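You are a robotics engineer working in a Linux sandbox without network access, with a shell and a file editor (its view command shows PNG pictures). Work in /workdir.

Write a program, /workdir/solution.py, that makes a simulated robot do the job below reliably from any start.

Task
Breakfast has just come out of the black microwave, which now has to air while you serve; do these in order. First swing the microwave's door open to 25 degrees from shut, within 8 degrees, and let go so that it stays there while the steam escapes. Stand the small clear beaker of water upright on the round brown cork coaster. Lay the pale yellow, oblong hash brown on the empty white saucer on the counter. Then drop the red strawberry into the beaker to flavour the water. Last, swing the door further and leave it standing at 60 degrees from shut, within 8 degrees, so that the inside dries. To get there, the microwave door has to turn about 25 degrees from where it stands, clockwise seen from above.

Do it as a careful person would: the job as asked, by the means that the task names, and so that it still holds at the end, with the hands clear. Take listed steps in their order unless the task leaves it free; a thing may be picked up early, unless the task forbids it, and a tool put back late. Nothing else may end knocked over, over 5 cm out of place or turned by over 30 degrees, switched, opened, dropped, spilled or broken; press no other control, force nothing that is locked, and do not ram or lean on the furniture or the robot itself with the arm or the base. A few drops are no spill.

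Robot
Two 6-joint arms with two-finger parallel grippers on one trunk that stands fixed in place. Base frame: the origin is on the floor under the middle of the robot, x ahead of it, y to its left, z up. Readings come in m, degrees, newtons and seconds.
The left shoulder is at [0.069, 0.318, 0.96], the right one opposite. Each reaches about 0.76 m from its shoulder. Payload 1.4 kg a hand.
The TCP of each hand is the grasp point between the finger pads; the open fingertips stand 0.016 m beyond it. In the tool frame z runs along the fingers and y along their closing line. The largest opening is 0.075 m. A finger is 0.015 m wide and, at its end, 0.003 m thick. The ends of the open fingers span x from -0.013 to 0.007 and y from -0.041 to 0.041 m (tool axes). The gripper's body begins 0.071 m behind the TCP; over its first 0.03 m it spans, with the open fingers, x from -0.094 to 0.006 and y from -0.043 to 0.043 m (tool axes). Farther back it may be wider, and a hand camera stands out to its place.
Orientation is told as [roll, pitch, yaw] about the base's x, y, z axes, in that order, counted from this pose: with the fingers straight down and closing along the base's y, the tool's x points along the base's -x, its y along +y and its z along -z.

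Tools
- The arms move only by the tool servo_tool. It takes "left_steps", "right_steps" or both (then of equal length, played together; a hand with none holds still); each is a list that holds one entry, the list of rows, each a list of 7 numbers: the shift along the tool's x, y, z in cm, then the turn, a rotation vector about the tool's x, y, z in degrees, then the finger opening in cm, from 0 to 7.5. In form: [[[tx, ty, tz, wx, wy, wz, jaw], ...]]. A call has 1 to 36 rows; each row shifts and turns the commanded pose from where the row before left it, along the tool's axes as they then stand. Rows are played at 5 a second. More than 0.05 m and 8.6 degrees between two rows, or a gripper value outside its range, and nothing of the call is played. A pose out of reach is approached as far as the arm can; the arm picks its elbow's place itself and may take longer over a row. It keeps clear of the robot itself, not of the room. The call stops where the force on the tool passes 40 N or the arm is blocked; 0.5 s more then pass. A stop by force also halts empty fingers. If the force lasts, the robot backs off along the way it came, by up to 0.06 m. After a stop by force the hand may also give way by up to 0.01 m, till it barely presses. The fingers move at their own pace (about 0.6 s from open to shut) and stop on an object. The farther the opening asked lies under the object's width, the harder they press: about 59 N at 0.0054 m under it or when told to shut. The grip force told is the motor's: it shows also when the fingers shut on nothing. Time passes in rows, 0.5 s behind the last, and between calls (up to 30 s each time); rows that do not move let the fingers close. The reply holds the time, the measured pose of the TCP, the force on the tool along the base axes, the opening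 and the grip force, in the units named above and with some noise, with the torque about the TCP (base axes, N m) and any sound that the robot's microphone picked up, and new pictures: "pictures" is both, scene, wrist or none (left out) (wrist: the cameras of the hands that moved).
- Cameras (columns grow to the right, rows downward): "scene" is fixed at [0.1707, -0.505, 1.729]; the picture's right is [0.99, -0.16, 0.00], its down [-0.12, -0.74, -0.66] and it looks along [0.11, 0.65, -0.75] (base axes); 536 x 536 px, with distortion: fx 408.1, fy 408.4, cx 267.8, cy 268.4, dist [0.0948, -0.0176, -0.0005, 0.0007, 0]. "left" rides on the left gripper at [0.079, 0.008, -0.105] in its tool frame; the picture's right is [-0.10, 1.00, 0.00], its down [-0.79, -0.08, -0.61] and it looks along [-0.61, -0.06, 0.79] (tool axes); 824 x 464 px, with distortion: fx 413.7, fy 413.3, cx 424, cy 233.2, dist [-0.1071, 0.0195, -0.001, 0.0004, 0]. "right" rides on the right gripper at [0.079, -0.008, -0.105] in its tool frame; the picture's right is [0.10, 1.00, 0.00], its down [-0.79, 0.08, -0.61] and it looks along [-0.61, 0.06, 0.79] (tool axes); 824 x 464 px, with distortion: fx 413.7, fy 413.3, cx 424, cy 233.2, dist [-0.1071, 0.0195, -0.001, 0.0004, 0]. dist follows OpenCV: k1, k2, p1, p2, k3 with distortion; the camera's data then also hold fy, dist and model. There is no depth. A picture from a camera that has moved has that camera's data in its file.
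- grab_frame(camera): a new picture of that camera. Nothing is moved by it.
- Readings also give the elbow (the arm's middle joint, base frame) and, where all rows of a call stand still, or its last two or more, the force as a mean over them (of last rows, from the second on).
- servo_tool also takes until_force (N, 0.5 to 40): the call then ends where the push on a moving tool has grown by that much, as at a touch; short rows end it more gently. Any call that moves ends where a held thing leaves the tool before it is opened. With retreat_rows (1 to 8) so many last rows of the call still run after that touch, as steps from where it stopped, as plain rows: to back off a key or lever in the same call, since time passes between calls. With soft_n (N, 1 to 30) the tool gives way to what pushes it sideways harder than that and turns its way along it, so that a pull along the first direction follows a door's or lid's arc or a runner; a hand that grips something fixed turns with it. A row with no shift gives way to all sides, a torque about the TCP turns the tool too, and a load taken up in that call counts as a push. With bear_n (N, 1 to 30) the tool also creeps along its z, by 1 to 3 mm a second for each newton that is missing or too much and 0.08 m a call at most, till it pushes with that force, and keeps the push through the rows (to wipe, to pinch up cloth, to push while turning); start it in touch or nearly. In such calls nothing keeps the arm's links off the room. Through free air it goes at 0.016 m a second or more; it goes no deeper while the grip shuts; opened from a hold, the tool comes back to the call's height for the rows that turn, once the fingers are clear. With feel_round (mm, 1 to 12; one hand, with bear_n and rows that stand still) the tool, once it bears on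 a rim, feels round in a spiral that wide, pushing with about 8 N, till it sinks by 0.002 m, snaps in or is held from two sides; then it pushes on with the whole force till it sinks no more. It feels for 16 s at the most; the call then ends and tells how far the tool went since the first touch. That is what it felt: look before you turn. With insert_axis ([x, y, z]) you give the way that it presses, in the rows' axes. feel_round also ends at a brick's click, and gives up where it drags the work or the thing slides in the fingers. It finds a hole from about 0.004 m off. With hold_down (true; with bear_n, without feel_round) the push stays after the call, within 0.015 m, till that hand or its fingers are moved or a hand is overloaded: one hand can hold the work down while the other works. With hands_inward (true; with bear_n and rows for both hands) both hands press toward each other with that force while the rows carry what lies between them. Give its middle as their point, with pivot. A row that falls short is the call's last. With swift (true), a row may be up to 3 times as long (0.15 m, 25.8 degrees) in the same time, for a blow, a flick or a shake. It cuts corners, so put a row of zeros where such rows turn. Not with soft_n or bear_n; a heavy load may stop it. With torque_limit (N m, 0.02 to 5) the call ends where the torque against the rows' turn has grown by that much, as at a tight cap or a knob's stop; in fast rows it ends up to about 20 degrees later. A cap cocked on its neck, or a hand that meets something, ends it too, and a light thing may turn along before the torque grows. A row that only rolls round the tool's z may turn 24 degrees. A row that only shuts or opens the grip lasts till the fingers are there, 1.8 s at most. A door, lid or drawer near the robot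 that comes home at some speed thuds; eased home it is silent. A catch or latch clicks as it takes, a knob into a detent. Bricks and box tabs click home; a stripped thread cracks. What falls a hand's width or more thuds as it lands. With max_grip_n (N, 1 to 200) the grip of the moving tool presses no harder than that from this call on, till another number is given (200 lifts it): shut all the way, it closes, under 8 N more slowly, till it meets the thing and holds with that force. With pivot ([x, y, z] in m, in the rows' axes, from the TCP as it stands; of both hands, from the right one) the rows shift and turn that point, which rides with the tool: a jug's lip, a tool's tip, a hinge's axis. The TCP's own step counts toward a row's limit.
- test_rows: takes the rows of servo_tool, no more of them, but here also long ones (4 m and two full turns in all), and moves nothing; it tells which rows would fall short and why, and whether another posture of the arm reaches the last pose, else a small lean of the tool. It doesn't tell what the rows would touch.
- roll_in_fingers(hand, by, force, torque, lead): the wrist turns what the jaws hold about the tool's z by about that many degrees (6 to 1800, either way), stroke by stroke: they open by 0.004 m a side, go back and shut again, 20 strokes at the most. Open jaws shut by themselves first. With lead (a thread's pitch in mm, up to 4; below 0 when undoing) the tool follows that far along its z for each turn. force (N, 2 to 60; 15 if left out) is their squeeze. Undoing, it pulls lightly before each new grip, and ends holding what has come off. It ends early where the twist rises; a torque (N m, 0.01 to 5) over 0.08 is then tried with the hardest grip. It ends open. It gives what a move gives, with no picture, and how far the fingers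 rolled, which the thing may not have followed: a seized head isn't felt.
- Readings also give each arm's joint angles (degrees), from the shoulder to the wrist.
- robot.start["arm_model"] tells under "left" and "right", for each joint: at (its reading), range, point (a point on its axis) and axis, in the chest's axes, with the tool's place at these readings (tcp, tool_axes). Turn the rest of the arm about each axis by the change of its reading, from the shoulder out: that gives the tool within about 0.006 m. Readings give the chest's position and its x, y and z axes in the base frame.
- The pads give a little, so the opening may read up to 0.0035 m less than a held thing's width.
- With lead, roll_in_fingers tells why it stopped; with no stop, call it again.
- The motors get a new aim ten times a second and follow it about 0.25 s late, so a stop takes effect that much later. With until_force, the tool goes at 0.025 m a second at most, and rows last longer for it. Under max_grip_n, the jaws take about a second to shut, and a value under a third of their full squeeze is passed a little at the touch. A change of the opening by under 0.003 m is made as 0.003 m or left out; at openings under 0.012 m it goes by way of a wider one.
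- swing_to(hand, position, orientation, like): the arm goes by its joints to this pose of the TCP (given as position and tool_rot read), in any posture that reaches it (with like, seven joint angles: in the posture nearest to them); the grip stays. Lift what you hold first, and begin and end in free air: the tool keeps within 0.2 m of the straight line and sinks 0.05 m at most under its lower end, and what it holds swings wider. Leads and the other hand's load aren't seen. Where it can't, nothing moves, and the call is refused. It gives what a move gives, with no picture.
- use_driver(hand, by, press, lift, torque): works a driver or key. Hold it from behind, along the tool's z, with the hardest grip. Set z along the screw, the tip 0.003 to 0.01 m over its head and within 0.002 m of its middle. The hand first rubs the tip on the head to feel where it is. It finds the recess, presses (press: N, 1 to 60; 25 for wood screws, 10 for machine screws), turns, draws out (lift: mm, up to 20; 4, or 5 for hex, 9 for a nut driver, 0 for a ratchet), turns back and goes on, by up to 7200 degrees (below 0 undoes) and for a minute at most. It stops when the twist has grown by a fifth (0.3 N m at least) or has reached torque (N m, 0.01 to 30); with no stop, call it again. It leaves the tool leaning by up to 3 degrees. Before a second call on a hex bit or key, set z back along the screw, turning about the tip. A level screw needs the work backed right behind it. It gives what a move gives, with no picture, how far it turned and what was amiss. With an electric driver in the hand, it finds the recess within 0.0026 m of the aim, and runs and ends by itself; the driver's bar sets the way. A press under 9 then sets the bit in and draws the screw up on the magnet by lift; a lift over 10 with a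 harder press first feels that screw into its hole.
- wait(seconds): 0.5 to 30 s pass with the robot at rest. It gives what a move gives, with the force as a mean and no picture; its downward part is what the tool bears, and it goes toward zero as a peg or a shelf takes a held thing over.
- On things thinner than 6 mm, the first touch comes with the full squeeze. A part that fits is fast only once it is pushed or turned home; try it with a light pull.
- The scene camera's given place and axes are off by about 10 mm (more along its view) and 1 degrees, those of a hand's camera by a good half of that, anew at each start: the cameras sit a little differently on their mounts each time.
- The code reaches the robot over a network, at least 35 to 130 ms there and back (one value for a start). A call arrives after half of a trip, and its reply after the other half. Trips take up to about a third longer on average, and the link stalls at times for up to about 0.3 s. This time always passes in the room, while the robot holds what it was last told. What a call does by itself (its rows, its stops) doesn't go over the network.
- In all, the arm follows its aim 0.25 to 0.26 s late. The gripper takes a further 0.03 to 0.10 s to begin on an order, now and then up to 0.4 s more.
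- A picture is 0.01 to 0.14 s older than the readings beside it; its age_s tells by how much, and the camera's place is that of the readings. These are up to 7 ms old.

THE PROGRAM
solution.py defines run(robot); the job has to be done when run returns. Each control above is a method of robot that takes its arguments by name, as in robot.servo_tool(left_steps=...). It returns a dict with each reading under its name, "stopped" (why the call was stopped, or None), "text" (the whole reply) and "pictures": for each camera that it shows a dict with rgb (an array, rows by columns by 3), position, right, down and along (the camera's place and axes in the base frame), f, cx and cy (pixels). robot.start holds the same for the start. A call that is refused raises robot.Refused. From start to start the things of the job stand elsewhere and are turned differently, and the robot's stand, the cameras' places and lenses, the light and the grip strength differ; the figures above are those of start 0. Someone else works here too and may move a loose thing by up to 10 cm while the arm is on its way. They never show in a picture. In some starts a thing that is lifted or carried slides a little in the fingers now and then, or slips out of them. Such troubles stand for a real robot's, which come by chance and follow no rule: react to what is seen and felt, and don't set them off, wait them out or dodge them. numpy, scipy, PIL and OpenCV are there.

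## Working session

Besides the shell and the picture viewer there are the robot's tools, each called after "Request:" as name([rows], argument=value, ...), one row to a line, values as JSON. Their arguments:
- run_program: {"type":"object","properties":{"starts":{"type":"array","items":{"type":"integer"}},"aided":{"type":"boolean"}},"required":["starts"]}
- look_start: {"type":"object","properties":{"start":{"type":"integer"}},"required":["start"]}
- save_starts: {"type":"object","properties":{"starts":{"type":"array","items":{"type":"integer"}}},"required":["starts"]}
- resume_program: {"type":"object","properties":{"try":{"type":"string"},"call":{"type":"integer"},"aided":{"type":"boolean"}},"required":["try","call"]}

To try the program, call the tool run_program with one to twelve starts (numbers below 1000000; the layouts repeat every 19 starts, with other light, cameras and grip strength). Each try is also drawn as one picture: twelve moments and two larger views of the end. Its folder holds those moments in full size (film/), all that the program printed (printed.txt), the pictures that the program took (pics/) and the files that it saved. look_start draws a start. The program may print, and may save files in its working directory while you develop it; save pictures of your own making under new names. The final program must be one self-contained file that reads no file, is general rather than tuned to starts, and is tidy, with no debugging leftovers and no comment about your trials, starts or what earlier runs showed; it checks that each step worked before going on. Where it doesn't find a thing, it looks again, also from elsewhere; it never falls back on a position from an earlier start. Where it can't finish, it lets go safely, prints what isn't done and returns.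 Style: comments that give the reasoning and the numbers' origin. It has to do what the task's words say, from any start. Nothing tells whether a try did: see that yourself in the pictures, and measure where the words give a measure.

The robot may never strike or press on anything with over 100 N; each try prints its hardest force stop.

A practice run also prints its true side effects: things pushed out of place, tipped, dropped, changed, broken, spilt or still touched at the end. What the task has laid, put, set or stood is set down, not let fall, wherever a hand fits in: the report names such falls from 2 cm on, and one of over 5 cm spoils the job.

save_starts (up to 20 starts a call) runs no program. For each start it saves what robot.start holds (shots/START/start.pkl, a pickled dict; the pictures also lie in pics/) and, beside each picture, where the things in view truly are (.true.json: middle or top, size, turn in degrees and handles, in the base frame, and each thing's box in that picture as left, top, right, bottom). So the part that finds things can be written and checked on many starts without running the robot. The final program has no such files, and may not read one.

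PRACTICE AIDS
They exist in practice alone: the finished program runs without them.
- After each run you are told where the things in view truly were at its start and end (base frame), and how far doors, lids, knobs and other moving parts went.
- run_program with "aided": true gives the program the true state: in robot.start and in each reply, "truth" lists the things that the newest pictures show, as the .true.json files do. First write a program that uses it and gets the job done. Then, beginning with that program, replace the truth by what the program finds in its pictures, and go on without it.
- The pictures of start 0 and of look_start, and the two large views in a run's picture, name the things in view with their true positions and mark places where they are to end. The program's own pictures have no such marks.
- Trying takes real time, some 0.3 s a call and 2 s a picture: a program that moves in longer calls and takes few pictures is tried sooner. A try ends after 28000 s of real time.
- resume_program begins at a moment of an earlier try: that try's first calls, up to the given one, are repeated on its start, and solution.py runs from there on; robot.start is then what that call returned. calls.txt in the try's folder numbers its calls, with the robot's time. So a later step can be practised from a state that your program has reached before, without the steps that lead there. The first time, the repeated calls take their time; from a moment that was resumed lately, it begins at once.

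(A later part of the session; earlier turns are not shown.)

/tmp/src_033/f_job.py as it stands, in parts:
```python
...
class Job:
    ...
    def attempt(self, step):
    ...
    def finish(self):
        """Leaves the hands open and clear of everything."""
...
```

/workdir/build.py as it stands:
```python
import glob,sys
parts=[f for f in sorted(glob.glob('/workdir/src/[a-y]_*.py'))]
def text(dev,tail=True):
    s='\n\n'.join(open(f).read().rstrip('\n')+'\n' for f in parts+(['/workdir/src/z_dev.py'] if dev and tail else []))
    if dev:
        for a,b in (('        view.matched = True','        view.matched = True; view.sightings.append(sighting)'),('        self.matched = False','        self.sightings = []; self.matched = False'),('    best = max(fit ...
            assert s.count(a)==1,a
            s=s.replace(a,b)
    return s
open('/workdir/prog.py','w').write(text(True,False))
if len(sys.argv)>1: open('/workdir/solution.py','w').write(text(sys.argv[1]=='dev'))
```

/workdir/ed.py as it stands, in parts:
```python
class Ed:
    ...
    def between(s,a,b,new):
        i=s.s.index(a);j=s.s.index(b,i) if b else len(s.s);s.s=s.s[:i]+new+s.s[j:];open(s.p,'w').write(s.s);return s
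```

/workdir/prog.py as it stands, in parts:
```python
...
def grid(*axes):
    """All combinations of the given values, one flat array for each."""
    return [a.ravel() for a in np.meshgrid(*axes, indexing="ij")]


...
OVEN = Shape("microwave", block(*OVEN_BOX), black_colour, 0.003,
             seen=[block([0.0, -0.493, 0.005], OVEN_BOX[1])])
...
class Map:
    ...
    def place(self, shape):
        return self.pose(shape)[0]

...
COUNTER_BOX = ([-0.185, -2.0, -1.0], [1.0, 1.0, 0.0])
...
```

```bash
cd /workdir && cat > tmp_a.py <<'EOF'
from ed import Ed
e=Ed('f_job.py')
e('''        x, y = grid(np.arange(0.35, 0.51, 0.025), np.arange(-0.2, 0.3, 0.025))
        spots = np.stack([x, y, world.level + 0 * x], axis=-1)
''','''        x, y = grid(np.arange(0.055, 0.22, 0.025), np.arange(-0.2, 0.3, 0.025))  # x from the counter's edge
        spots = np.stack([world.place(OVEN)[0] + COUNTER_BOX[0][0] + x, y, world.level + 0 * x], axis=-1)
''')
e.between('''    for index, (name, step) in enumerate(steps):''',None,'''    try:
        while steps and job.attempt(steps[0][1]):
            steps.pop(0)
    finally:
        job.finish()
        if steps:
            print("Not done:", ", ".join(name for name, _ in steps))
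''')
EOF
python tmp_a.py; python build.py dev; awk 'length>110 {print FILENAME": "FNR}' src/[a-y]*.py; OMP_NUM_THREADS=1 python fake.py 3 12 | cut -c1-200; SW=25 OMP_NUM_THREADS=1 python fake.py 12 16 | cut -c1-200; rm -rf /tmp/src_034; cp -r src /tmp/src_034
```

```text
Trouble: this hold leaves too little room, so the hash brown is taken anew
3 +++++ 66s 92c 770r [l h10 t65 j38 c18>l h-15 t65 j12 c19]r h48 t30 j25 c54][l h99 t10 j12 c21>l h19 t10 j11 c20]l h19 t38 j35 c34]l h-136 t10 j16 c109][l h35 t75 j17 c10>l h15 t75 j2 c13]
12 +++++ 27s 74c 572r [l h0 t55 j44 c23>l h-10 t55 j22 c19]r h36 t30 j49 c57]l h80 t15 j29 c28]l h-14 t10 j19 c57][l h25 t75 j12 c4>l h20 t75 j1 c10]
12 +++++ 27s 74c 575r [l h0 t55 j44 c23>l h-10 t55 j22 c19]r h33 t55 j57 c41]l h80 t15 j29 c28]l h-14 t10 j19 c57][l h25 t75 j12 c4>l h20 t75 j1 c10]
16 +++++ 28s 75c 570r [l h0 t55 j44 c23>l h-10 t55 j22 c19]r h31 t55 j47 c25]l h32 t30 j40 c17]l h-120 t0 j15 c108][l h25 t75 j12 c4>l h20 t75 j1 c10]
```

Request:
run_program(starts=[9500,9501,9502,9504,9505,9507,9511,9516])

```text
start 9500: the program ran to its end; ended at 273 s after 163 calls; force stops 0; side effects: none; picture: runs/034_start9500/film.png
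truly, at the start (base frame, m): microwave door middle [0.493, 0.626, 1.006], turned to -0.0 degrees (shut 0.0, open 100.0); water beaker middle [0.429, -0.019, 0.89], turned -106.0 degrees; cork coaster middle [0.36, 0.124, 0.853], turned -176.0 degrees; hash brown middle [0.453, 0.154, 0.858], turned 3.0 degrees; side saucer middle [0.397, 0.317, 0.863], turned -88.0 degrees; strawberry middle [0.53, -0.042, 0.865], turned 39.0 degrees; funnel middle [0.611, -0.273, 0.97], turned -90.0 degrees; toothpick canister middle [0.385, 0.865, 0.925], turned -90.0 degrees; microwave start button middle [0.477, 0.355, 0.901], slid to -0.0 (shut 0.0, open 0.002); microwave time dial middle [0.468, 0.377, 1.012], turned to 0.0 degrees (shut 0.0, open 330.0); serving board middle [0.689, -0.184, 0.97], turned -90.0 degrees; serving board middle [0.689, -0.152, 0.963], turned -90.0 degrees; jute shopping bag middle [0.414, -0.68, 0.805], turned -90.0 degrees; board rack middle [0.689, -0.104, 0.915], turned -90.0 degrees; serving board middle [0.689, -0.12, 0.985], turned -90.0 degrees; serving board middle [0.689, -0.088, 0.968], turned -90.0 degrees
truly, at the end (base frame, m): microwave door middle [0.319, 0.711, 1.006], turned to 60.5 degrees (shut 0.0, open 100.0); water beaker middle [0.363, 0.125, 0.896], turned -107.0 degrees; cork coaster middle [0.36, 0.124, 0.853], turned -176.0 degrees; hash brown middle [0.4, 0.316, 0.873], turned -87.0 degrees; side saucer middle [0.397, 0.317, 0.863], turned -88.0 degrees; strawberry middle [0.366, 0.119, 0.904], turned 48.0 degrees; toothpick canister middle [0.385, 0.865, 0.925], turned -90.0 degrees; funnel middle [0.611, -0.273, 0.97], turned -90.0 degrees; kettle lid middle [-0.225, 0.4, 1.06], turned -90.0 degrees; stove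 kettle middle [-0.237, 0.39, 1.034], turned -140.0 degrees
truly, parts that move: microwave door turns from 0 (shut) to 100 (open) degrees: -0 at the start, -0 to 60.5 on the way, 60.5 at the end; microwave start button slides from 0 (shut) to 2 (open) mm: -0 at the start, -0 to -0 on the way, -0 at the end; microwave time dial turns from 0 (shut) to 330 (open) degrees: 0 at the start, 0 to 0 on the way, 0 at the end; microwave stop button slides from 0 (shut) to 2 (open) mm: -0 at the start, -0 to -0 on the way, -0 at the end; microwave turntable turns from 0 (shut) to 90 (open) degrees: 0 at the start, 0 to 0 on the way, 0 at the end

start 9501: the program ran to its end; ended at 314 s after 179 calls; force stops 0; side effects: none; picture: runs/034_start9501/film.png
truly, at the start (base frame, m): microwave door middle [0.493, 0.626, 1.006], turned to 0.0 degrees (shut 0.0, open 100.0); water beaker middle [0.427, -0.03, 0.89], turned -67.0 degrees; cork coaster middle [0.405, 0.101, 0.853], turned -177.0 degrees; hash brown middle [0.49, 0.234, 0.858], turned -94.0 degrees; side saucer middle [0.372, 0.241, 0.867], turned -103.0 degrees; strawberry middle [0.542, -0.022, 0.865], turned -55.0 degrees; microwave start button middle [0.477, 0.355, 0.901], slid to -0.0 (shut 0.0, open 0.002); microwave stop button middle [0.477, 0.399, 0.901], slid to -0.0 (shut 0.0, open 0.002); microwave time dial middle [0.468, 0.377, 1.012], turned to 0.0 degrees (shut 0.0, open 330.0); stone coaster middle [0.565, 0.067, 0.888], turned -90.0 degrees; stone coaster middle [0.565, 0.067, 0.877], turned -90.0 degrees; stone coaster middle [0.566, 0.065, 0.899], turned -90.0 degrees; stone coaster middle [0.565, 0.065, 0.91], turned -90.0 degrees; saucer middle [0.627, 0.22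, 0.863], turned -80.0 degrees; stone coaster middle [0.566, 0.064, 0.866], turned -90.0 degrees; stone coaster middle [0.568, 0.064, 0.855], turned -90.0 degrees
truly, at the end (base frame, m): microwave door middle [0.318, 0.713, 1.006], turned to 61.2 degrees (shut 0.0, open 100.0); water beaker middle [0.404, 0.104, 0.896], turned -64.0 degrees; cork coaster middle [0.405, 0.101, 0.853], turned -177.0 degrees; hash brown middle [0.372, 0.239, 0.873], turned -115.0 degrees; side saucer middle [0.373, 0.241, 0.863], turned -106.0 degrees; strawberry middle [0.404, 0.104, 0.907], turned 76.0 degrees; kettle lid middle [-0.225, 0.4, 1.06], turned -90.0 degrees; stove kettle middle [-0.237, 0.39, 1.034], turned -140.0 degrees; utensil holder middle [0.433, -0.548, 1.237], turned -90.0 degrees; teaspoon middle [0.423, -0.543, 1.245], turned 77.0 degrees; funnel middle [0.609, -0.273, 0.97], turned -90.0 degrees; table fork middle [0.445, -0.537, 1.263], turned 92.0 degrees; toothpick canister middle [0.385, 0.865, 0.925], turned -90.0 degrees; frying pan middle [-0.312, 0.67, 0.963], turned -15.0 degrees; dessert spoon middle [0.434, -0.56, 1.261], turned -99.0 degrees
truly, parts that move: microwave door turns from 0 (shut) to 100 (open) degrees: 0 at the start, 0 to 61.2 on the way, 61.2 at the end; microwave start button slides from 0 (shut) to 2 (open) mm: -0 at the start, -0 to -0 on the way, -0 at the end; microwave stop button slides from 0 (shut) to 2 (open) mm: -0 at the start, -0 to -0 on the way, -0 at the end; microwave time dial turns from 0 (shut) to 330 (open) degrees: 0 at the start, 0 to 0 on the way, 0 at the end; microwave turntable turns from 0 (shut) to 90 (open) degrees: 0 at the start, 0 to 0 on the way, 0 at the end
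Trouble: the right arm was stopped: stopped in row 4 (right hand): the held thing left the tool; the commanded pose is now the measured one

start 9502: the program ran to its end; ended at 343 s after 169 calls; force stops 0; side effects: none; picture: runs/034_start9502/film.png
truly, at the start (base frame, m): microwave door middle [0.493, 0.626, 1.006], turned to 0.0 degrees (shut 0.0, open 100.0); water beaker middle [0.392, -0.06, 0.89], turned 65.0 degrees; cork coaster middle [0.379, 0.105, 0.853], turned -119.0 degrees; hash brown middle [0.494, 0.18, 0.858], turned -90.0 degrees; side saucer middle [0.389, 0.25, 0.863], turned -90.0 degrees; strawberry middle [0.487, 0.009, 0.865], turned -58.0 degrees; microwave start button middle [0.477, 0.355, 0.901], slid to -0.0 (shut 0.0, open 0.002); microwave stop button middle [0.477, 0.399, 0.901], slid to -0.0 (shut 0.0, open 0.002); microwave time dial middle [0.468, 0.377, 1.012], turned to 0.0 degrees (shut 0.0, open 330.0); funnel middle [0.612, -0.273, 0.97], turned -90.0 degrees; stone coaster middle [0.568, 0.067, 0.888], turned -90.0 degrees; stone coaster middle [0.568, 0.067, 0.877], turned -90.0 degrees; stone coaster middle [0.569, 0.065, 0.899], turned -90.0 degrees; stone coaster middle [0.568, 0.065, 0.91], turned -90.0 degrees; stone coaster middle [0.569, 0.064, 0.866], turned -90.0 degrees; stone coaster middle [0.571, 0.064, 0.855], turned -90.0 degrees
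truly, at the end (base frame, m): microwave door middle [0.32, 0.71, 1.006], turned to 60.2 degrees (shut 0.0, open 100.0); water beaker middle [0.38, 0.107, 0.896], turned 66.0 degrees; cork coaster middle [0.379, 0.105, 0.853], turned -119.0 degrees; hash brown middle [0.388, 0.249, 0.873], turned -80.0 degrees; side saucer middle [0.389, 0.25, 0.863], turned -90.0 degrees; strawberry middle [0.378, 0.105, 0.913], turned -64.0 degrees; toothpick canister middle [0.385, 0.865, 0.925], turned -90.0 degrees; funnel middle [0.612, -0.273, 0.97], turned -90.0 degrees; kettle lid middle [-0.225, 0.4, 1.06], turned -90.0 degrees; stove kettle middle [-0.237, 0.39, 1.034], turned -140.0 degrees
truly, parts that move: microwave door turns from 0 (shut) to 100 (open) degrees: 0 at the start, 0 to 60.2 on the way, 60.2 at the end; microwave start button slides from 0 (shut) to 2 (open) mm: -0 at the start, -0 to -0 on the way, -0 at the end; microwave stop button slides from 0 (shut) to 2 (open) mm: -0 at the start, -0 to -0 on the way, -0 at the end; microwave time dial turns from 0 (shut) to 330 (open) degrees: 0 at the start, 0 to 0 on the way, 0 at the end; microwave turntable turns from 0 (shut) to 90 (open) degrees: 0 at the start, 0 to 0 on the way, 0 at the end
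Trouble: there is no free way for the left arm
Trouble: the strawberry is not in front of the hand
Trouble: the strawberry has been moved

start 9504: the program ran to its end; ended at 277 s after 152 calls; force stops 0; side effects: none; picture: runs/034_start9504/film.png
truly, at the start (base frame, m): microwave door middle [0.493, 0.676, 1.006], turned to 0.0 degrees (shut 0.0, open 100.0); water beaker middle [0.425, -0.038, 0.89], turned 56.0 degrees; cork coaster middle [0.43, 0.115, 0.853], turned 73.0 degrees; hash brown middle [0.476, 0.23, 0.858], turned -90.0 degrees; side saucer middle [0.371, 0.3, 0.863], turned -90.0 degrees; strawberry middle [0.512, -0.014, 0.865], turned -108.0 degrees; funnel middle [0.593, -0.223, 0.97], turned -90.0 degrees; microwave stop button middle [0.477, 0.449, 0.901], slid to -0.0 (shut 0.0, open 0.002); microwave time dial middle [0.468, 0.427, 1.012], turned to 0.0 degrees (shut 0.0, open 330.0); stone coaster middle [0.549, 0.117, 0.888], turned -90.0 degrees; stone coaster middle [0.549, 0.117, 0.877], turned -90.0 degrees; stone coaster middle [0.55, 0.115, 0.899], turned -90.0 degrees; stone coaster middle [0.549, 0.115, 0.91], turned -90.0 degrees; serving board middle [0.671, -0.134, 0.97], turned -90.0 degrees; saucer middle [0.611, 0.27, 0.863], turned -80.0 degrees; stone coaster middle [0.55, 0.114, 0.866], turned -90.0 degrees
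truly, at the end (base frame, m): microwave door middle [0.32, 0.76, 1.006], turned to 59.9 degrees (shut 0.0, open 100.0); water beaker middle [0.429, 0.119, 0.896], turned 57.0 degrees; cork coaster middle [0.43, 0.115, 0.853], turned 73.0 degrees; hash brown middle [0.372, 0.301, 0.872], turned -70.0 degrees; side saucer middle [0.371, 0.3, 0.863], turned -90.0 degrees; strawberry middle [0.426, 0.126, 0.913], turned -127.0 degrees; stove kettle middle [-0.237, 0.44, 1.034], turned -140.0 degrees; funnel middle [0.593, -0.223, 0.97], turned -90.0 degrees; toothpick canister middle [0.385, 0.915, 0.925], turned -90.0 degrees; frying pan middle [-0.312, 0.72, 0.963], turned -15.0 degrees
truly, parts that move: microwave door turns from 0 (shut) to 100 (open) degrees: 0 at the start, 0 to 59.9 on the way, 59.9 at the end; microwave stop button slides from 0 (shut) to 2 (open) mm: -0 at the start, -0 to -0 on the way, -0 at the end; microwave time dial turns from 0 (shut) to 330 (open) degrees: 0 at the start, 0 to 0 on the way, 0 at the end; microwave start button slides from 0 (shut) to 2 (open) mm: -0 at the start, -0 to -0 on the way, -0 at the end; microwave turntable turns from 0 (shut) to 90 (open) degrees: 0 at the start, 0 to 0 on the way, 0 at the end

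start 9505: the program ran to its end; ended at 262 s after 152 calls; force stops 0; side effects: none; picture: runs/034_start9505/film.png
truly, at the start (base frame, m): microwave door middle [0.493, 0.676, 1.006], turned to 0.0 degrees (shut 0.0, open 100.0); water beaker middle [0.382, -0.134, 0.89], turned -27.0 degrees; cork coaster middle [0.36, 0.11, 0.853], turned 87.0 degrees; hash brown middle [0.473, 0.182, 0.858], turned -92.0 degrees; side saucer middle [0.384, 0.389, 0.863], turned -91.0 degrees; strawberry middle [0.367, 0.19, 0.865], turned -15.0 degrees; microwave start button middle [0.477, 0.404, 0.901], slid to -0.0 (shut 0.0, open 0.002); microwave stop button middle [0.477, 0.449, 0.901], slid to -0.0 (shut 0.0, open 0.002); microwave time dial middle [0.468, 0.427, 1.012], turned to 0.0 degrees (shut 0.0, open 330.0); funnel middle [0.6, -0.223, 0.97], turned -90.0 degrees; stone coaster middle [0.556, 0.117, 0.888], turned -90.0 degrees; stone coaster middle [0.556, 0.117, 0.877], turned -90.0 degrees; stone coaster middle [0.557, 0.115, 0.899], turned -90.0 degrees; stone coaster middle [0.556, 0.115, 0.91], turned -90.0 degrees; stone coaster middle [0.557, 0.114, 0.866], turned -90.0 degrees; saucer middle [0.618, 0.27, 0.863], turned -80.0 degrees
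truly, at the end (base frame, m): microwave door middle [0.32, 0.759, 1.006], turned to 59.7 degrees (shut 0.0, open 100.0); water beaker middle [0.363, 0.11, 0.896], turned -27.0 degrees; cork coaster middle [0.36, 0.11, 0.853], turned 86.0 degrees; hash brown middle [0.383, 0.389, 0.873], turned -62.0 degrees; side saucer middle [0.384, 0.389, 0.863], turned -91.0 degrees; strawberry middle [0.368, 0.109, 0.904], turned 28.0 degrees; toothpick canister middle [0.385, 0.915, 0.925], turned -90.0 degrees; funnel middle [0.6, -0.223, 0.97], turned -90.0 degrees; kettle lid middle [-0.225, 0.45, 1.06], turned -90.0 degrees; stove kettle middle [-0.237, 0.44, 1.034], turned -140.0 degrees
truly, parts that move: microwave door turns from 0 (shut) to 100 (open) degrees: 0 at the start, 0 to 59.7 on the way, 59.7 at the end; microwave start button slides from 0 (shut) to 2 (open) mm: -0 at the start, -0 to -0 on the way, -0 at the end; microwave stop button slides from 0 (shut) to 2 (open) mm: -0 at the start, -0 to -0 on the way, -0 at the end; microwave time dial turns from 0 (shut) to 330 (open) degrees: 0 at the start, 0 to 0 on the way, 0 at the end; microwave turntable turns from 0 (shut) to 90 (open) degrees: 0 at the start, 0 to 0 on the way, 0 at the end

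start 9507: the program ran to its end; ended at 301 s after 156 calls; force stops 0; side effects: none; picture: runs/034_start9507/film.png
truly, at the start (base frame, m): microwave door middle [0.493, 0.626, 1.006], turned to 0.0 degrees (shut 0.0, open 100.0); water beaker middle [0.473, -0.03, 0.89], turned 78.0 degrees; cork coaster middle [0.376, 0.162, 0.853], turned -179.0 degrees; hash brown middle [0.513, 0.189, 0.858], turned 85.0 degrees; side saucer middle [0.395, 0.318, 0.863], turned -108.0 degrees; strawberry middle [0.505, 0.082, 0.865], turned 34.0 degrees; microwave start button middle [0.477, 0.355, 0.901], slid to -0.0 (shut 0.0, open 0.002); microwave stop button middle [0.477, 0.399, 0.901], slid to -0.0 (shut 0.0, open 0.002); microwave time dial middle [0.468, 0.377, 1.012], turned to 0.0 degrees (shut 0.0, open 330.0); funnel middle [0.658, -0.273, 0.97], turned -90.0 degrees; stone coaster middle [0.614, 0.067, 0.888], turned -90.0 degrees; stone coaster middle [0.614, 0.067, 0.877], turned -90.0 degrees; stone coaster middle [0.614, 0.065, 0.91], turned -90.0 degrees; stone coaster middle [0.615, 0.065, 0.899], turned -90.0 degrees; stone coaster middle [0.615, 0.064, 0.866], turned -90.0 degrees; stone coaster middle [0.617, 0.064, 0.855], turned -90.0 degrees
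truly, at the end (base frame, m): microwave door middle [0.319, 0.712, 1.006], turned to 60.7 degrees (shut 0.0, open 100.0); water beaker middle [0.376, 0.163, 0.896], turned 79.0 degrees; cork coaster middle [0.376, 0.162, 0.853], turned -179.0 degrees; hash brown middle [0.397, 0.318, 0.873], turned 25.0 degrees; side saucer middle [0.395, 0.318, 0.863], turned -108.0 degrees; strawberry middle [0.376, 0.158, 0.904], turned 45.0 degrees; toothpick canister middle [0.385, 0.865, 0.925], turned -90.0 degrees; stove kettle middle [-0.237, 0.39, 1.034], turned -140.0 degrees; funnel middle [0.658, -0.273, 0.97], turned -90.0 degrees
truly, parts that move: microwave door turns from 0 (shut) to 100 (open) degrees: 0 at the start, 0 to 60.7 on the way, 60.7 at the end; microwave start button slides from 0 (shut) to 2 (open) mm: -0 at the start, -0 to -0 on the way, -0 at the end; microwave stop button slides from 0 (shut) to 2 (open) mm: -0 at the start, -0 to -0 on the way, -0 at the end; microwave time dial turns from 0 (shut) to 330 (open) degrees: 0 at the start, 0 to 0 on the way, 0 at the end; microwave turntable turns from 0 (shut) to 90 (open) degrees: 0 at the start, 0 to 0 on the way, 0 at the end

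start 9511: the program ran to its end; ended at 267 s after 149 calls; force stops 0; side effects: none; picture: runs/034_start9511/film.png
truly, at the start (base frame, m): microwave door middle [0.443, 0.676, 1.006], turned to 0.0 degrees (shut 0.0, open 100.0); water beaker middle [0.38, -0.07, 0.89], turned 35.0 degrees; cork coaster middle [0.398, 0.116, 0.853], turned -27.0 degrees; hash brown middle [0.48, 0.245, 0.858], turned -49.0 degrees; side saucer middle [0.352, 0.41, 0.863], turned -56.0 degrees; strawberry middle [0.546, 0.009, 0.865], turned -151.0 degrees; funnel middle [0.62, -0.223, 0.97], turned -90.0 degrees; microwave time dial middle [0.418, 0.427, 1.012], turned to 0.0 degrees (shut 0.0, open 330.0); serving board middle [0.698, -0.134, 0.97], turned -90.0 degrees; toothpick canister middle [0.335, 0.915, 0.925], turned -90.0 degrees; serving board middle [0.698, -0.102, 0.963], turned -90.0 degrees; board rack middle [0.698, -0.054, 0.915], turned -90.0 degrees; serving board middle [0.698, -0.07, 0.985], turned -90.0 degrees; serving board middle [0.698, -0.038, 0.968], turned -90.0 degrees; serving board middle [0.698, -0.006, 0.961], turned -90.0 degrees; stone coaster middle [0.577, 0.114, 0.866], turned -90.0 degrees
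truly, at the end (base frame, m): microwave door middle [0.272, 0.758, 1.006], turned to 59.2 degrees (shut 0.0, open 100.0); water beaker middle [0.4, 0.118, 0.896], turned 36.0 degrees; cork coaster middle [0.398, 0.116, 0.853], turned -27.0 degrees; hash brown middle [0.353, 0.409, 0.873], turned 11.0 degrees; side saucer middle [0.352, 0.41, 0.863], turned -56.0 degrees; strawberry middle [0.406, 0.116, 0.907], turned -139.0 degrees; utensil holder middle [0.383, -0.498, 1.237], turned -90.0 degrees; teaspoon middle [0.373, -0.493, 1.245], turned 77.0 degrees; table fork middle [0.395, -0.487, 1.263], turned 92.0 degrees; toothpick canister middle [0.335, 0.915, 0.925], turned -90.0 degrees; funnel middle [0.62, -0.223, 0.97], turned -90.0 degrees; kettle lid middle [-0.275, 0.45, 1.06], turned -90.0 degrees; stove kettle middle [-0.287, 0.44, 1.034], turned -140.0 degrees
truly, parts that move: microwave door turns from 0 (shut) to 100 (open) degrees: 0 at the start, 0 to 59.2 on the way, 59.2 at the end; microwave time dial turns from 0 (shut) to 330 (open) degrees: 0 at the start, 0 to 0 on the way, 0 at the end; microwave turntable turns from 0 (shut) to 90 (open) degrees: 0 at the start, 0 to 0 on the way, 0 at the end; microwave start button slides from 0 (shut) to 2 (open) mm: -0 at the start, -0 to -0 on the way, -0 at the end; microwave stop button slides from 0 (shut) to 2 (open) mm: -0 at the start, -0 to -0 on the way, -0 at the end

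start 9516: the program ran to its end; ended at 490 s after 358 calls; force stops 0; side effects: none; picture: runs/034_start9516/film.png
truly, at the start (base frame, m): microwave door middle [0.443, 0.626, 1.006], turned to 0.0 degrees (shut 0.0, open 100.0); water beaker middle [0.41, -0.052, 0.89], turned 53.0 degrees; cork coaster middle [0.308, 0.123, 0.853], turned -86.0 degrees; hash brown middle [0.41, 0.172, 0.858], turned -8.0 degrees; side saucer middle [0.37, 0.303, 0.863], turned 96.0 degrees; strawberry middle [0.338, 0.015, 0.865], turned 82.0 degrees; funnel middle [0.548, -0.273, 0.97], turned -90.0 degrees; microwave time dial middle [0.418, 0.377, 1.012], turned to 0.0 degrees (shut 0.0, open 330.0); microwave stop button middle [0.427, 0.399, 0.901], slid to -0.0 (shut 0.0, open 0.002); microwave start button middle [0.427, 0.355, 0.901], slid to -0.0 (shut 0.0, open 0.002); serving board middle [0.626, -0.184, 0.97], turned -90.0 degrees; serving board middle [0.626, -0.152, 0.963], turned -90.0 degrees; board rack middle [0.626, -0.104, 0.915], turned -90.0 degrees; serving board middle [0.626, -0.12, 0.985], turned -90.0 degrees; toothpick canister middle [0.335, 0.865, 0.925], turned -90.0 degrees; serving board middle [0.626, -0.088, 0.968], turned -90.0 degrees
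truly, at the end (base frame, m): microwave door middle [0.352, 0.642, 1.006], turned to 27.7 degrees (shut 0.0, open 100.0); water beaker middle [0.306, 0.125, 0.896], turned 43.0 degrees; cork coaster middle [0.308, 0.123, 0.853], turned -86.0 degrees; hash brown middle [0.415, 0.181, 0.858], turned -14.0 degrees; side saucer middle [0.37, 0.303, 0.863], turned 96.0 degrees; strawberry middle [0.338, 0.015, 0.865], turned 82.0 degrees; stone coaster middle [0.504, 0.065, 0.91], turned -90.0 degrees; stone coaster middle [0.505, 0.065, 0.899], turned -90.0 degrees; stone coaster middle [0.504, 0.067, 0.888], turned -90.0 degrees; stone coaster middle [0.504, 0.067, 0.877], turned -90.0 degrees; stone coaster middle [0.505, 0.064, 0.866], turned -90.0 degrees; microwave start button middle [0.427, 0.355, 0.901], slid to -0.0 (shut 0.0, open 0.002); stone coaster middle [0.507, 0.064, 0.855], turned -90.0 degrees; microwave time dial middle [0.418, 0.377, 1.012], turned to 0.0 degrees (shut 0.0, open 330.0); coffee dripper middle [0.571, 0.218, 0.946], turned -20.0 degrees; saucer middle [0.566, 0.22, 0.863], turned -80.0 degrees
truly, parts that move: microwave door turns from 0 (shut) to 100 (open) degrees: 0 at the start, 0 to 28.2 on the way, 27.7 at the end; microwave time dial turns from 0 (shut) to 330 (open) degrees: 0 at the start, 0 to 0 on the way, 0 at the end; microwave stop button slides from 0 (shut) to 2 (open) mm: -0 at the start, -0 to -0 on the way, -0 at the end; microwave start button slides from 0 (shut) to 2 (open) mm: -0 at the start, -0 to -0 on the way, -0 at the end; microwave turntable turns from 0 (shut) to 90 (open) degrees: 0 at the start, 0 to 0 on the way, 0 at the end
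Trouble: the left arm was stopped: stopped in row 5 (left hand): the held thing left the tool; the commanded pose is now the measured one
Trouble: the fingers did not close on the hash brown
Trouble: the fingers did not close on the hash brown
Trouble: the fingers did not close on the hash brown
Trouble: the hash brown has been moved
Trouble: the fingers did not close on the hash brown
Trouble: the hash brown has been moved
Trouble: the fingers did not close on the hash brown
Trouble: the hash brown has been moved
Trouble: the left arm was stopped: stopped in row 8 (left hand): the arm was blocked (forearm on something outside); the commanded pose is now the measured one
Not done: the hash brown on the saucer, the strawberry in the beaker, the door at 60 degrees
```

```bash
cd /workdir; sed -n '/pick_up hash/,$p' runs/034_start9516/log.txt | grep -v "max_grip_n': 200}  $" | cut -c1-215 | head -90
```

```text
>> pick_up hash brown
 #81 t148.2 r n16 jaw7.5 [ 0.2423 -0.2641  1.03  ] err [ 0.5 -0.5 -0.6] 1.0 F [-2.2, 1.8, -3.0] gap 0.0745 0.1   
PLAN hash brown 8.6 left [0.   0.   5.   0.   0.01]
>> inspect 
 #82 t151.4 l n9 jaw2.7 [0.3622 0.1657 1.0261] err [-3.4 -2.9 -0.1] 0.4 F [-4.4, 1.9, -3.1] gap 0.0266 0.2   
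 #83 t152.2 l n1 jaw2.7 [0.3622 0.1656 1.0261] err [-3.4 -3.  -0.1] 0.4 F [-3.9, 2.4, -2.6] gap 0.0266 0.1   
LOOK 24 l lev 0.8575 door 26.9 beak v0.7 s0.71 f0.4 x1| hash v0.9 s0.93 f1.0 x0| stra v0.7 s0.91 f0.7 x0|  
PLAN hash brown 6.8 left [ 0.  0. 30. -6.  0.]
 #84 t155.8 l n6 jaw2.7 [0.3829 0.1743 0.9289] err [-1.1 -1.6  0.2] 0.5 F [4.1, -4.0, 1.7] gap 0.0266 0.0   
 #86 t157.8 l n1 jaw6.8 [0.3827 0.1743 0.9286] err [-1.3 -1.6 -0.1] 0.5 F [2.2, -1.9, 1.1] gap 0.0683 0.0   
LOOK 25 l lev 0.8576 door 26.9 hash v1.0 s0.88 f1.0 x3| beak v0.5 s1.00 f0.3 x1|  
 #87 t159.7 l n5 jaw6.8 [0.3894 0.1714 0.9119] err [-1.2 -2.5 -0.1] 0.3 F [0.2, 0.7, 1.8] gap 0.0683 0.1 {'until_force': 22.0}  
 #88 t160.5 l n1 jaw6.8 [0.3897 0.1732 0.9117] err [-0.9 -0.7 -0.3] 0.3 F [-1.9, 1.2, -0.1] gap 0.0683 0.0   
SETTLE 2.7 1.1 
 #89 t161.3 l n1 jaw6.8 [0.3897 0.1732 0.9117] err [-0.9 -0.7 -0.3] 0.3 F [-1.5, -0.2, 0.6] gap 0.0683 0.0   
LOOK 26 l lev 0.8576 door 26.9 hash v1.0 s0.88 f1.0 x1|  
 #90 t163.2 l n5 jaw6.8 [0.397  0.1701 0.8947] err [-2.2 -0.8 -1.4] 0.3 F [-3.2, 0.3, 1.0] gap 0.0683 0.0 {'until_force': 22.0}  
 #91 t164.0 l n1 jaw6.8 [0.3983 0.1705 0.8958] err [-0.9 -0.4 -0.3] 0.4 F [-6.5, 4.3, -0.8] gap 0.0683 0.0   
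SETTLE 2.7 1.0 
 #92 t164.8 l n1 jaw6.8 [0.3987 0.1705 0.8962] err [-0.5 -0.4  0.1] 0.6 F [-2.4, 0.9, 0.7] gap 0.0683 0.0   
LOOK 27 l lev 0.8576 door 26.9 hash v1.0 s0.89 f1.0 x1|  
 #93 t166.3 l n3 jaw6.8 [0.3983 0.1698 0.8962] err [-0.7 -0.5  0.2] 0.4 F [-2.5, 2.0, -0.3] gap 0.0683 0.0 {'until_force': 22.0}  
SETTLE 0.9 0.9 
 #94 t167.5 l n2 jaw6.3 [0.3984 0.1696 0.8962] err [-0.6 -0.7  0.2] 0.4 F [-2.8, 1.9, -0.6] gap 0.0633 0.0   
 #95 t168.9 l n3 jaw5.7 [0.3985 0.1699 0.8961] err [-0.5 -0.4  0.1] 0.4 F [-2.5, 0.6, -0.1] gap 0.0563 0.2 {'max_grip_n': 2.2}  
 #128 t201.5 l n2 jaw0.0 [0.3992 0.1694 0.8964] err [ 0.2 -0.9  0.4] 0.4 F [-0.6, 0.9, -0.5] gap 0.0 6.4 {'max_grip_n': 1.54}  
JAW 0.068 left true [0.4049 0.1785 0.8819] h-6 t30 lean-6 z-level 0.0243
 #129 t202.9 l n2 jaw6.8 [0.3992 0.1693 0.8964] err [ 0.2 -1.   0.4] 0.4 F [-0.9, 1.4, 0.7] gap 0.0686 0.2   
 #130 t204.9 l n7 jaw6.8 [0.38   0.1725 0.9262] err [-1.7 -2.1 -0.9] 0.5 F [0.4, 1.1, -2.8] gap 0.0686 0.1   
 #131 t206.1 l n2 jaw7.5 [0.3797 0.1731 0.9276] err [-2.  -1.5  0.5] 0.5 F [-1.0, 1.8, -1.8] gap 0.0745 0.2   
!! pick_up the fingers did not close on the hash brown
>> pick_up hash brown
 #132 t209.0 l n11 jaw7.5 [0.2339 0.3071 1.0535] err [-1.7 -1.1  0.6] 0.1 F [-0.6, -1.8, -1.5] gap 0.0745 0.0   
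PLAN hash brown 8.3 left [ 0.  0. 30. -6.  0.]
 #133 t212.7 l n11 jaw7.5 [0.3789 0.1738 0.9243] err [-2.4 -1.8 -2.5] 0.5 F [-0.7, 0.9, 0.9] gap 0.0745 0.0   
 #135 t214.6 l n1 jaw6.8 [0.379 0.174 0.924] err [-2.3 -1.6 -2.8] 0.6 F [-1.7, 1.1, -1.7] gap 0.0686 0.0   
LOOK 28 l lev 0.8576 door 26.9 hash v1.0 s0.89 f1.0 x1| beak v0.5 s1.00 f0.3 x1|  
 #136 t216.5 l n5 jaw6.8 [0.3881 0.1716 0.9117] err [-2.1 -0.4  0.2] 0.4 F [-3.2, 0.9, 0.1] gap 0.0686 0.0 {'until_force': 22.0}  
 #137 t217.3 l n1 jaw6.8 [0.3896 0.1727 0.9103] err [-0.6  0.7 -1.2] 0.6 F [-2.0, 1.2, 0.6] gap 0.0686 0.1   
 #138 t218.1 l n1 jaw6.8 [0.3914 0.1724 0.9113] err [ 1.2  0.4 -0.2] 0.2 F [0.7, -2.0, -0.6] gap 0.0686 0.0   
SETTLE 2.1 1.3 
 #139 t218.8 l n1 jaw6.8 [0.3914 0.1725 0.9112] err [ 1.2  0.5 -0.3] 0.1 F [1.0, -1.1, 0.9] gap 0.0686 0.0   
LOOK 29 l lev 0.8576 door 26.9 hash v1.0 s0.92 f1.0 x1|  
 #140 t220.8 l n5 jaw6.8 [0.3998 0.1696 0.8972] err [ 0.4 -0.5  1.1] 0.4 F [1.2, -1.3, 1.7] gap 0.0686 0.1 {'until_force': 22.0}  
SETTLE 1.2 1.2 
 #141 t221.6 l n1 jaw6.8 [0.3998 0.1698 0.8972] err [ 0.4 -0.3  1.1] 0.4 F [-0.1, -0.5, 1.1] gap 0.0686 0.0   
LOOK 30 l lev 0.8576 door 26.8 hash v1.0 s0.89 f1.0 x0|  
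 #142 t223.1 l n3 jaw6.8 [0.3998 0.1703 0.8969] err [ 0.7 -0.1  0.7] 0.4 F [-0.3, -0.5, 1.7] gap 0.0686 0.1 {'until_force': 22.0}  
SETTLE 1.0 1.0 
 #143 t224.1 l n2 jaw6.3 [0.3998 0.1704 0.8966] err [ 0.7 -0.   0.4] 0.3 F [-2.4, -0.3, 1.2] gap 0.0626 0.0   
 #144 t225.3 l n3 jaw5.7 [0.3998 0.1704 0.8965] err [ 0.7 -0.   0.3] 0.3 F [-2.6, 0.8, -0.3] gap 0.0556 0.1 {'max_grip_n': 2.2}  
 #175 t257.5 l n2 jaw0.0 [0.4008 0.1706 0.8961] err [ 1.7  0.2 -0.1] 0.3 F [-1.6, 1.0, 0.1] gap 0.0 0.0 {'max_grip_n': 1.54}  
JAW 0.068 left true [0.4064 0.1799 0.8813] h-6 t31 lean-6 z-level 0.0237
 #176 t258.9 l n2 jaw6.8 [0.4008 0.1706 0.8961] err [ 1.7  0.2 -0.1] 0.3 F [-2.0, 0.1, -0.2] gap 0.0683 0.2   
 #177 t260.9 l n7 jaw6.8 [0.3829 0.1743 0.9278] err [ 0.4 -1.7  0.3] 0.4 F [1.4, 0.4, -1.4] gap 0.0683 0.0   
 #178 t262.1 l n2 jaw7.5 [0.3827 0.1745 0.9281] err [ 0.2 -1.5  0.6] 0.4 F [1.8, -0.1, -2.5] gap 0.0749 0.1   
!! pick_up the fingers did not close on the hash brown
>> pick_up hash brown
 #179 t264.9 l n11 jaw7.5 [0.2355 0.3064 1.0548] err [-0.3 -1.6  1.7] 0.7 F [1.2, -2.0, -0.9] gap 0.0749 0.1   
PLAN hash brown 9.7 left [ 0.    0.   20.   -3.   -0.01]
 #180 t269.6 l n16 jaw7.5 [0.3806 0.1706 0.9284] err [ 0.9 -2.9  2.2] 0.9 F [-0.8, -0.5, 1.9] gap 0.0749 0.0   
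 #182 t271.6 l n1 jaw6.8 [0.3804 0.1705 0.9281] err [ 0.7 -3.   1.9] 0.8 F [0.1, -0.3, 1.1] gap 0.0679 0.1   
LOOK 31 l lev 0.8581 door 27.0 sauc v0.2 s0.93 f1.1 x14| hash v1.0 s0.92 f1.0 x5| beak v0.5 s0.79 f0.5 x2|  
 #183 t273.4 l n5 jaw6.8 [0.3887 0.1705 0.9115] err [ 1.8 -2.   1.6] 1.0 F [-1.0, -1.1, 2.4] gap 0.0679 0.0 {'until_force': 22.0}  
 #184 t274.2 l n1 jaw6.8 [0.384  0.1739 0.9074] err [-2.9  1.4 -2.5] 0.8 F [1.8, -0.9, 1.5] gap 0.0679 0.1   
 #185 t275.0 l n1 jaw6.8 [0.3887 0.1716 0.91  ] err [ 1.8 -0.9  0.1] 0.2 F [-0.7, 0.7, -2.5] gap 0.0679 0.0   
 #186 t275.8 l n1 jaw6.8 [0.3876 0.1725 0.9098] err [ 0.7  0.  -0.1] 0.1 F [2.2, -1.3, -0.1] gap 0.0679 0.1   
SETTLE 3.1 0.7 
 #187 t276.6 l n1 jaw6.8 [0.3877 0.1727 0.9098] err [ 0.8  0.2 -0.1] 0.1 F [2.4, -0.6, 0.1] gap 0.0679 0.1   
LOOK 32 l lev 0.8581 door 27.1 hash v1.0 s0.91 f1.0 x3| beak v0.4 s0.96 f0.2 x1|  
 #188 t278.5 l n5 jaw6.8 [0.3947 0.1695 0.8954] err [ 1.  -0.4  1.9] 0.5 F [-0.6, -0.3, 2.8] gap 0.0679 0.0 {'until_force': 22.0}  
 #189 t279.3 l n1 jaw6.8 [0.394  0.1704 0.8941] err [0.3 0.5 0.6] 0.4 F [-0.3, -0.7, 1.3] gap 0.0679 0.0   
SETTLE 2.2 0.8 
 #190 t280.1 l n1 jaw6.8 [0.394  0.1704 0.8941] err [0.3 0.5 0.6] 0.3 F [-0.8, -1.1, 1.6] gap 0.0679 0.0   
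LOOK 33 l lev 0.8581 door 27.1 hash v1.0 s0.87 f1.0 x1|  
 #191 t281.6 l n3 jaw6.8 [0.3937 0.1702 0.8938] err [0.1 0.7 0.5] 0.3 F [-0.5, -1.4, 2.3] gap 0.0679 0.2 {'until_force': 22.0}  
SETTLE 0.9 0.9 
 #192 t283.0 l n2 jaw6.3 [0.3923 0.1705 0.891 ] err [-1.3  1.  -2.3] 0.5 F [-1.4, -0.7, 1.2] gap 0.063 0.1   
 #193 t284.4 l n3 jaw5.7 [0.3923 0.1709 0.8908] err [-1.3  1.4 -2.5] 0.6 F [-2.4, 1.7, 0.0] gap 0.057 0.0 {'max_grip_n': 2.2}  
 #228 t319.1 l n2 jaw0.0 [0.3915 0.1709 0.89  ] err [-2.1  1.4 -3.3] 0.7 F [-0.3, 0.0, 1.9] gap 0.0 8.7 {'max_grip_n': 1.54}  
JAW 0.068 left true [0.396  0.1792 0.8771] h-7 t20 lean-3 z-level 0.0190
 #229 t320.5 l n2 jaw6.8 [0.3914 0.1709 0.8901] err [-2.2  1.4 -3.2] 0.7 F [0.1, 0.5, 0.4] gap 0.0683 0.0   
 #230 t322.5 l n7 jaw6.8 [0.378  0.1743 0.924 ] err [-0.9  0.2 -1.8] 0.8 F [0.4, 0.9, -3.3] gap 0.0683 0.0   
 #231 t323.6 l n2 jaw7.5 [0.3788 0.1742 0.9257] err [-0.1  0.1 -0.1] 0.8 F [-1.1, 1.0, -2.0] gap 0.0749 0.1   
!! pick_up the fingers did not close on the hash brown
>> pick_up hash brown
 #232 t327.4 l n14 jaw7.5 [0.2341 0.3084 1.053 ] err [-1.1  0.4  0.3] 0.4 F [1.5, -2.0, 2.7] gap 0.0749 0.1   
PLAN hash brown 9.4 left [ 0.    0.   20.   -3.   -0.01]
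 #233 t332.1 l n15 jaw7.5 [0.3811 0.1725 0.9282] err [-0.2 -0.1  1.2] 0.2 F [-1.3, -1.1, 2.6] gap 0.0749 0.0   
 #235 t334.2 l n1 jaw6.8 [0.3811 0.1727 0.9274] err [-0.2  0.1  0.4] 0.2 F [0.6, -0.9, 1.7] gap 0.0679 0.0   
```

```bash
cd /workdir && ls -d */ | head -50 && ls -d *034* runs/034* 2>/dev/null; cat ov.py
```

```text
exp/
pics/
runs/
shots/
src/
start0/
v/
runs/034_start9500
runs/034_start9501
runs/034_start9502
runs/034_start9504
runs/034_start9505
runs/034_start9507
runs/034_start9511
runs/034_start9516
"""ov.py RUN n n n ... -> v/a.png"""
import sys,glob
from dev import *
run=glob.glob('runs/'+sys.argv[1]+'*')[0];ns=sys.argv[2:]
cols=3 if len(ns)>6 else 2
sheet([cv2.imread('%s/ov_%02d.jpg'%(run,int(n)))[...,::-1] for n in ns],'v/a.png',cols,.58 if cols==3 else .8)
```

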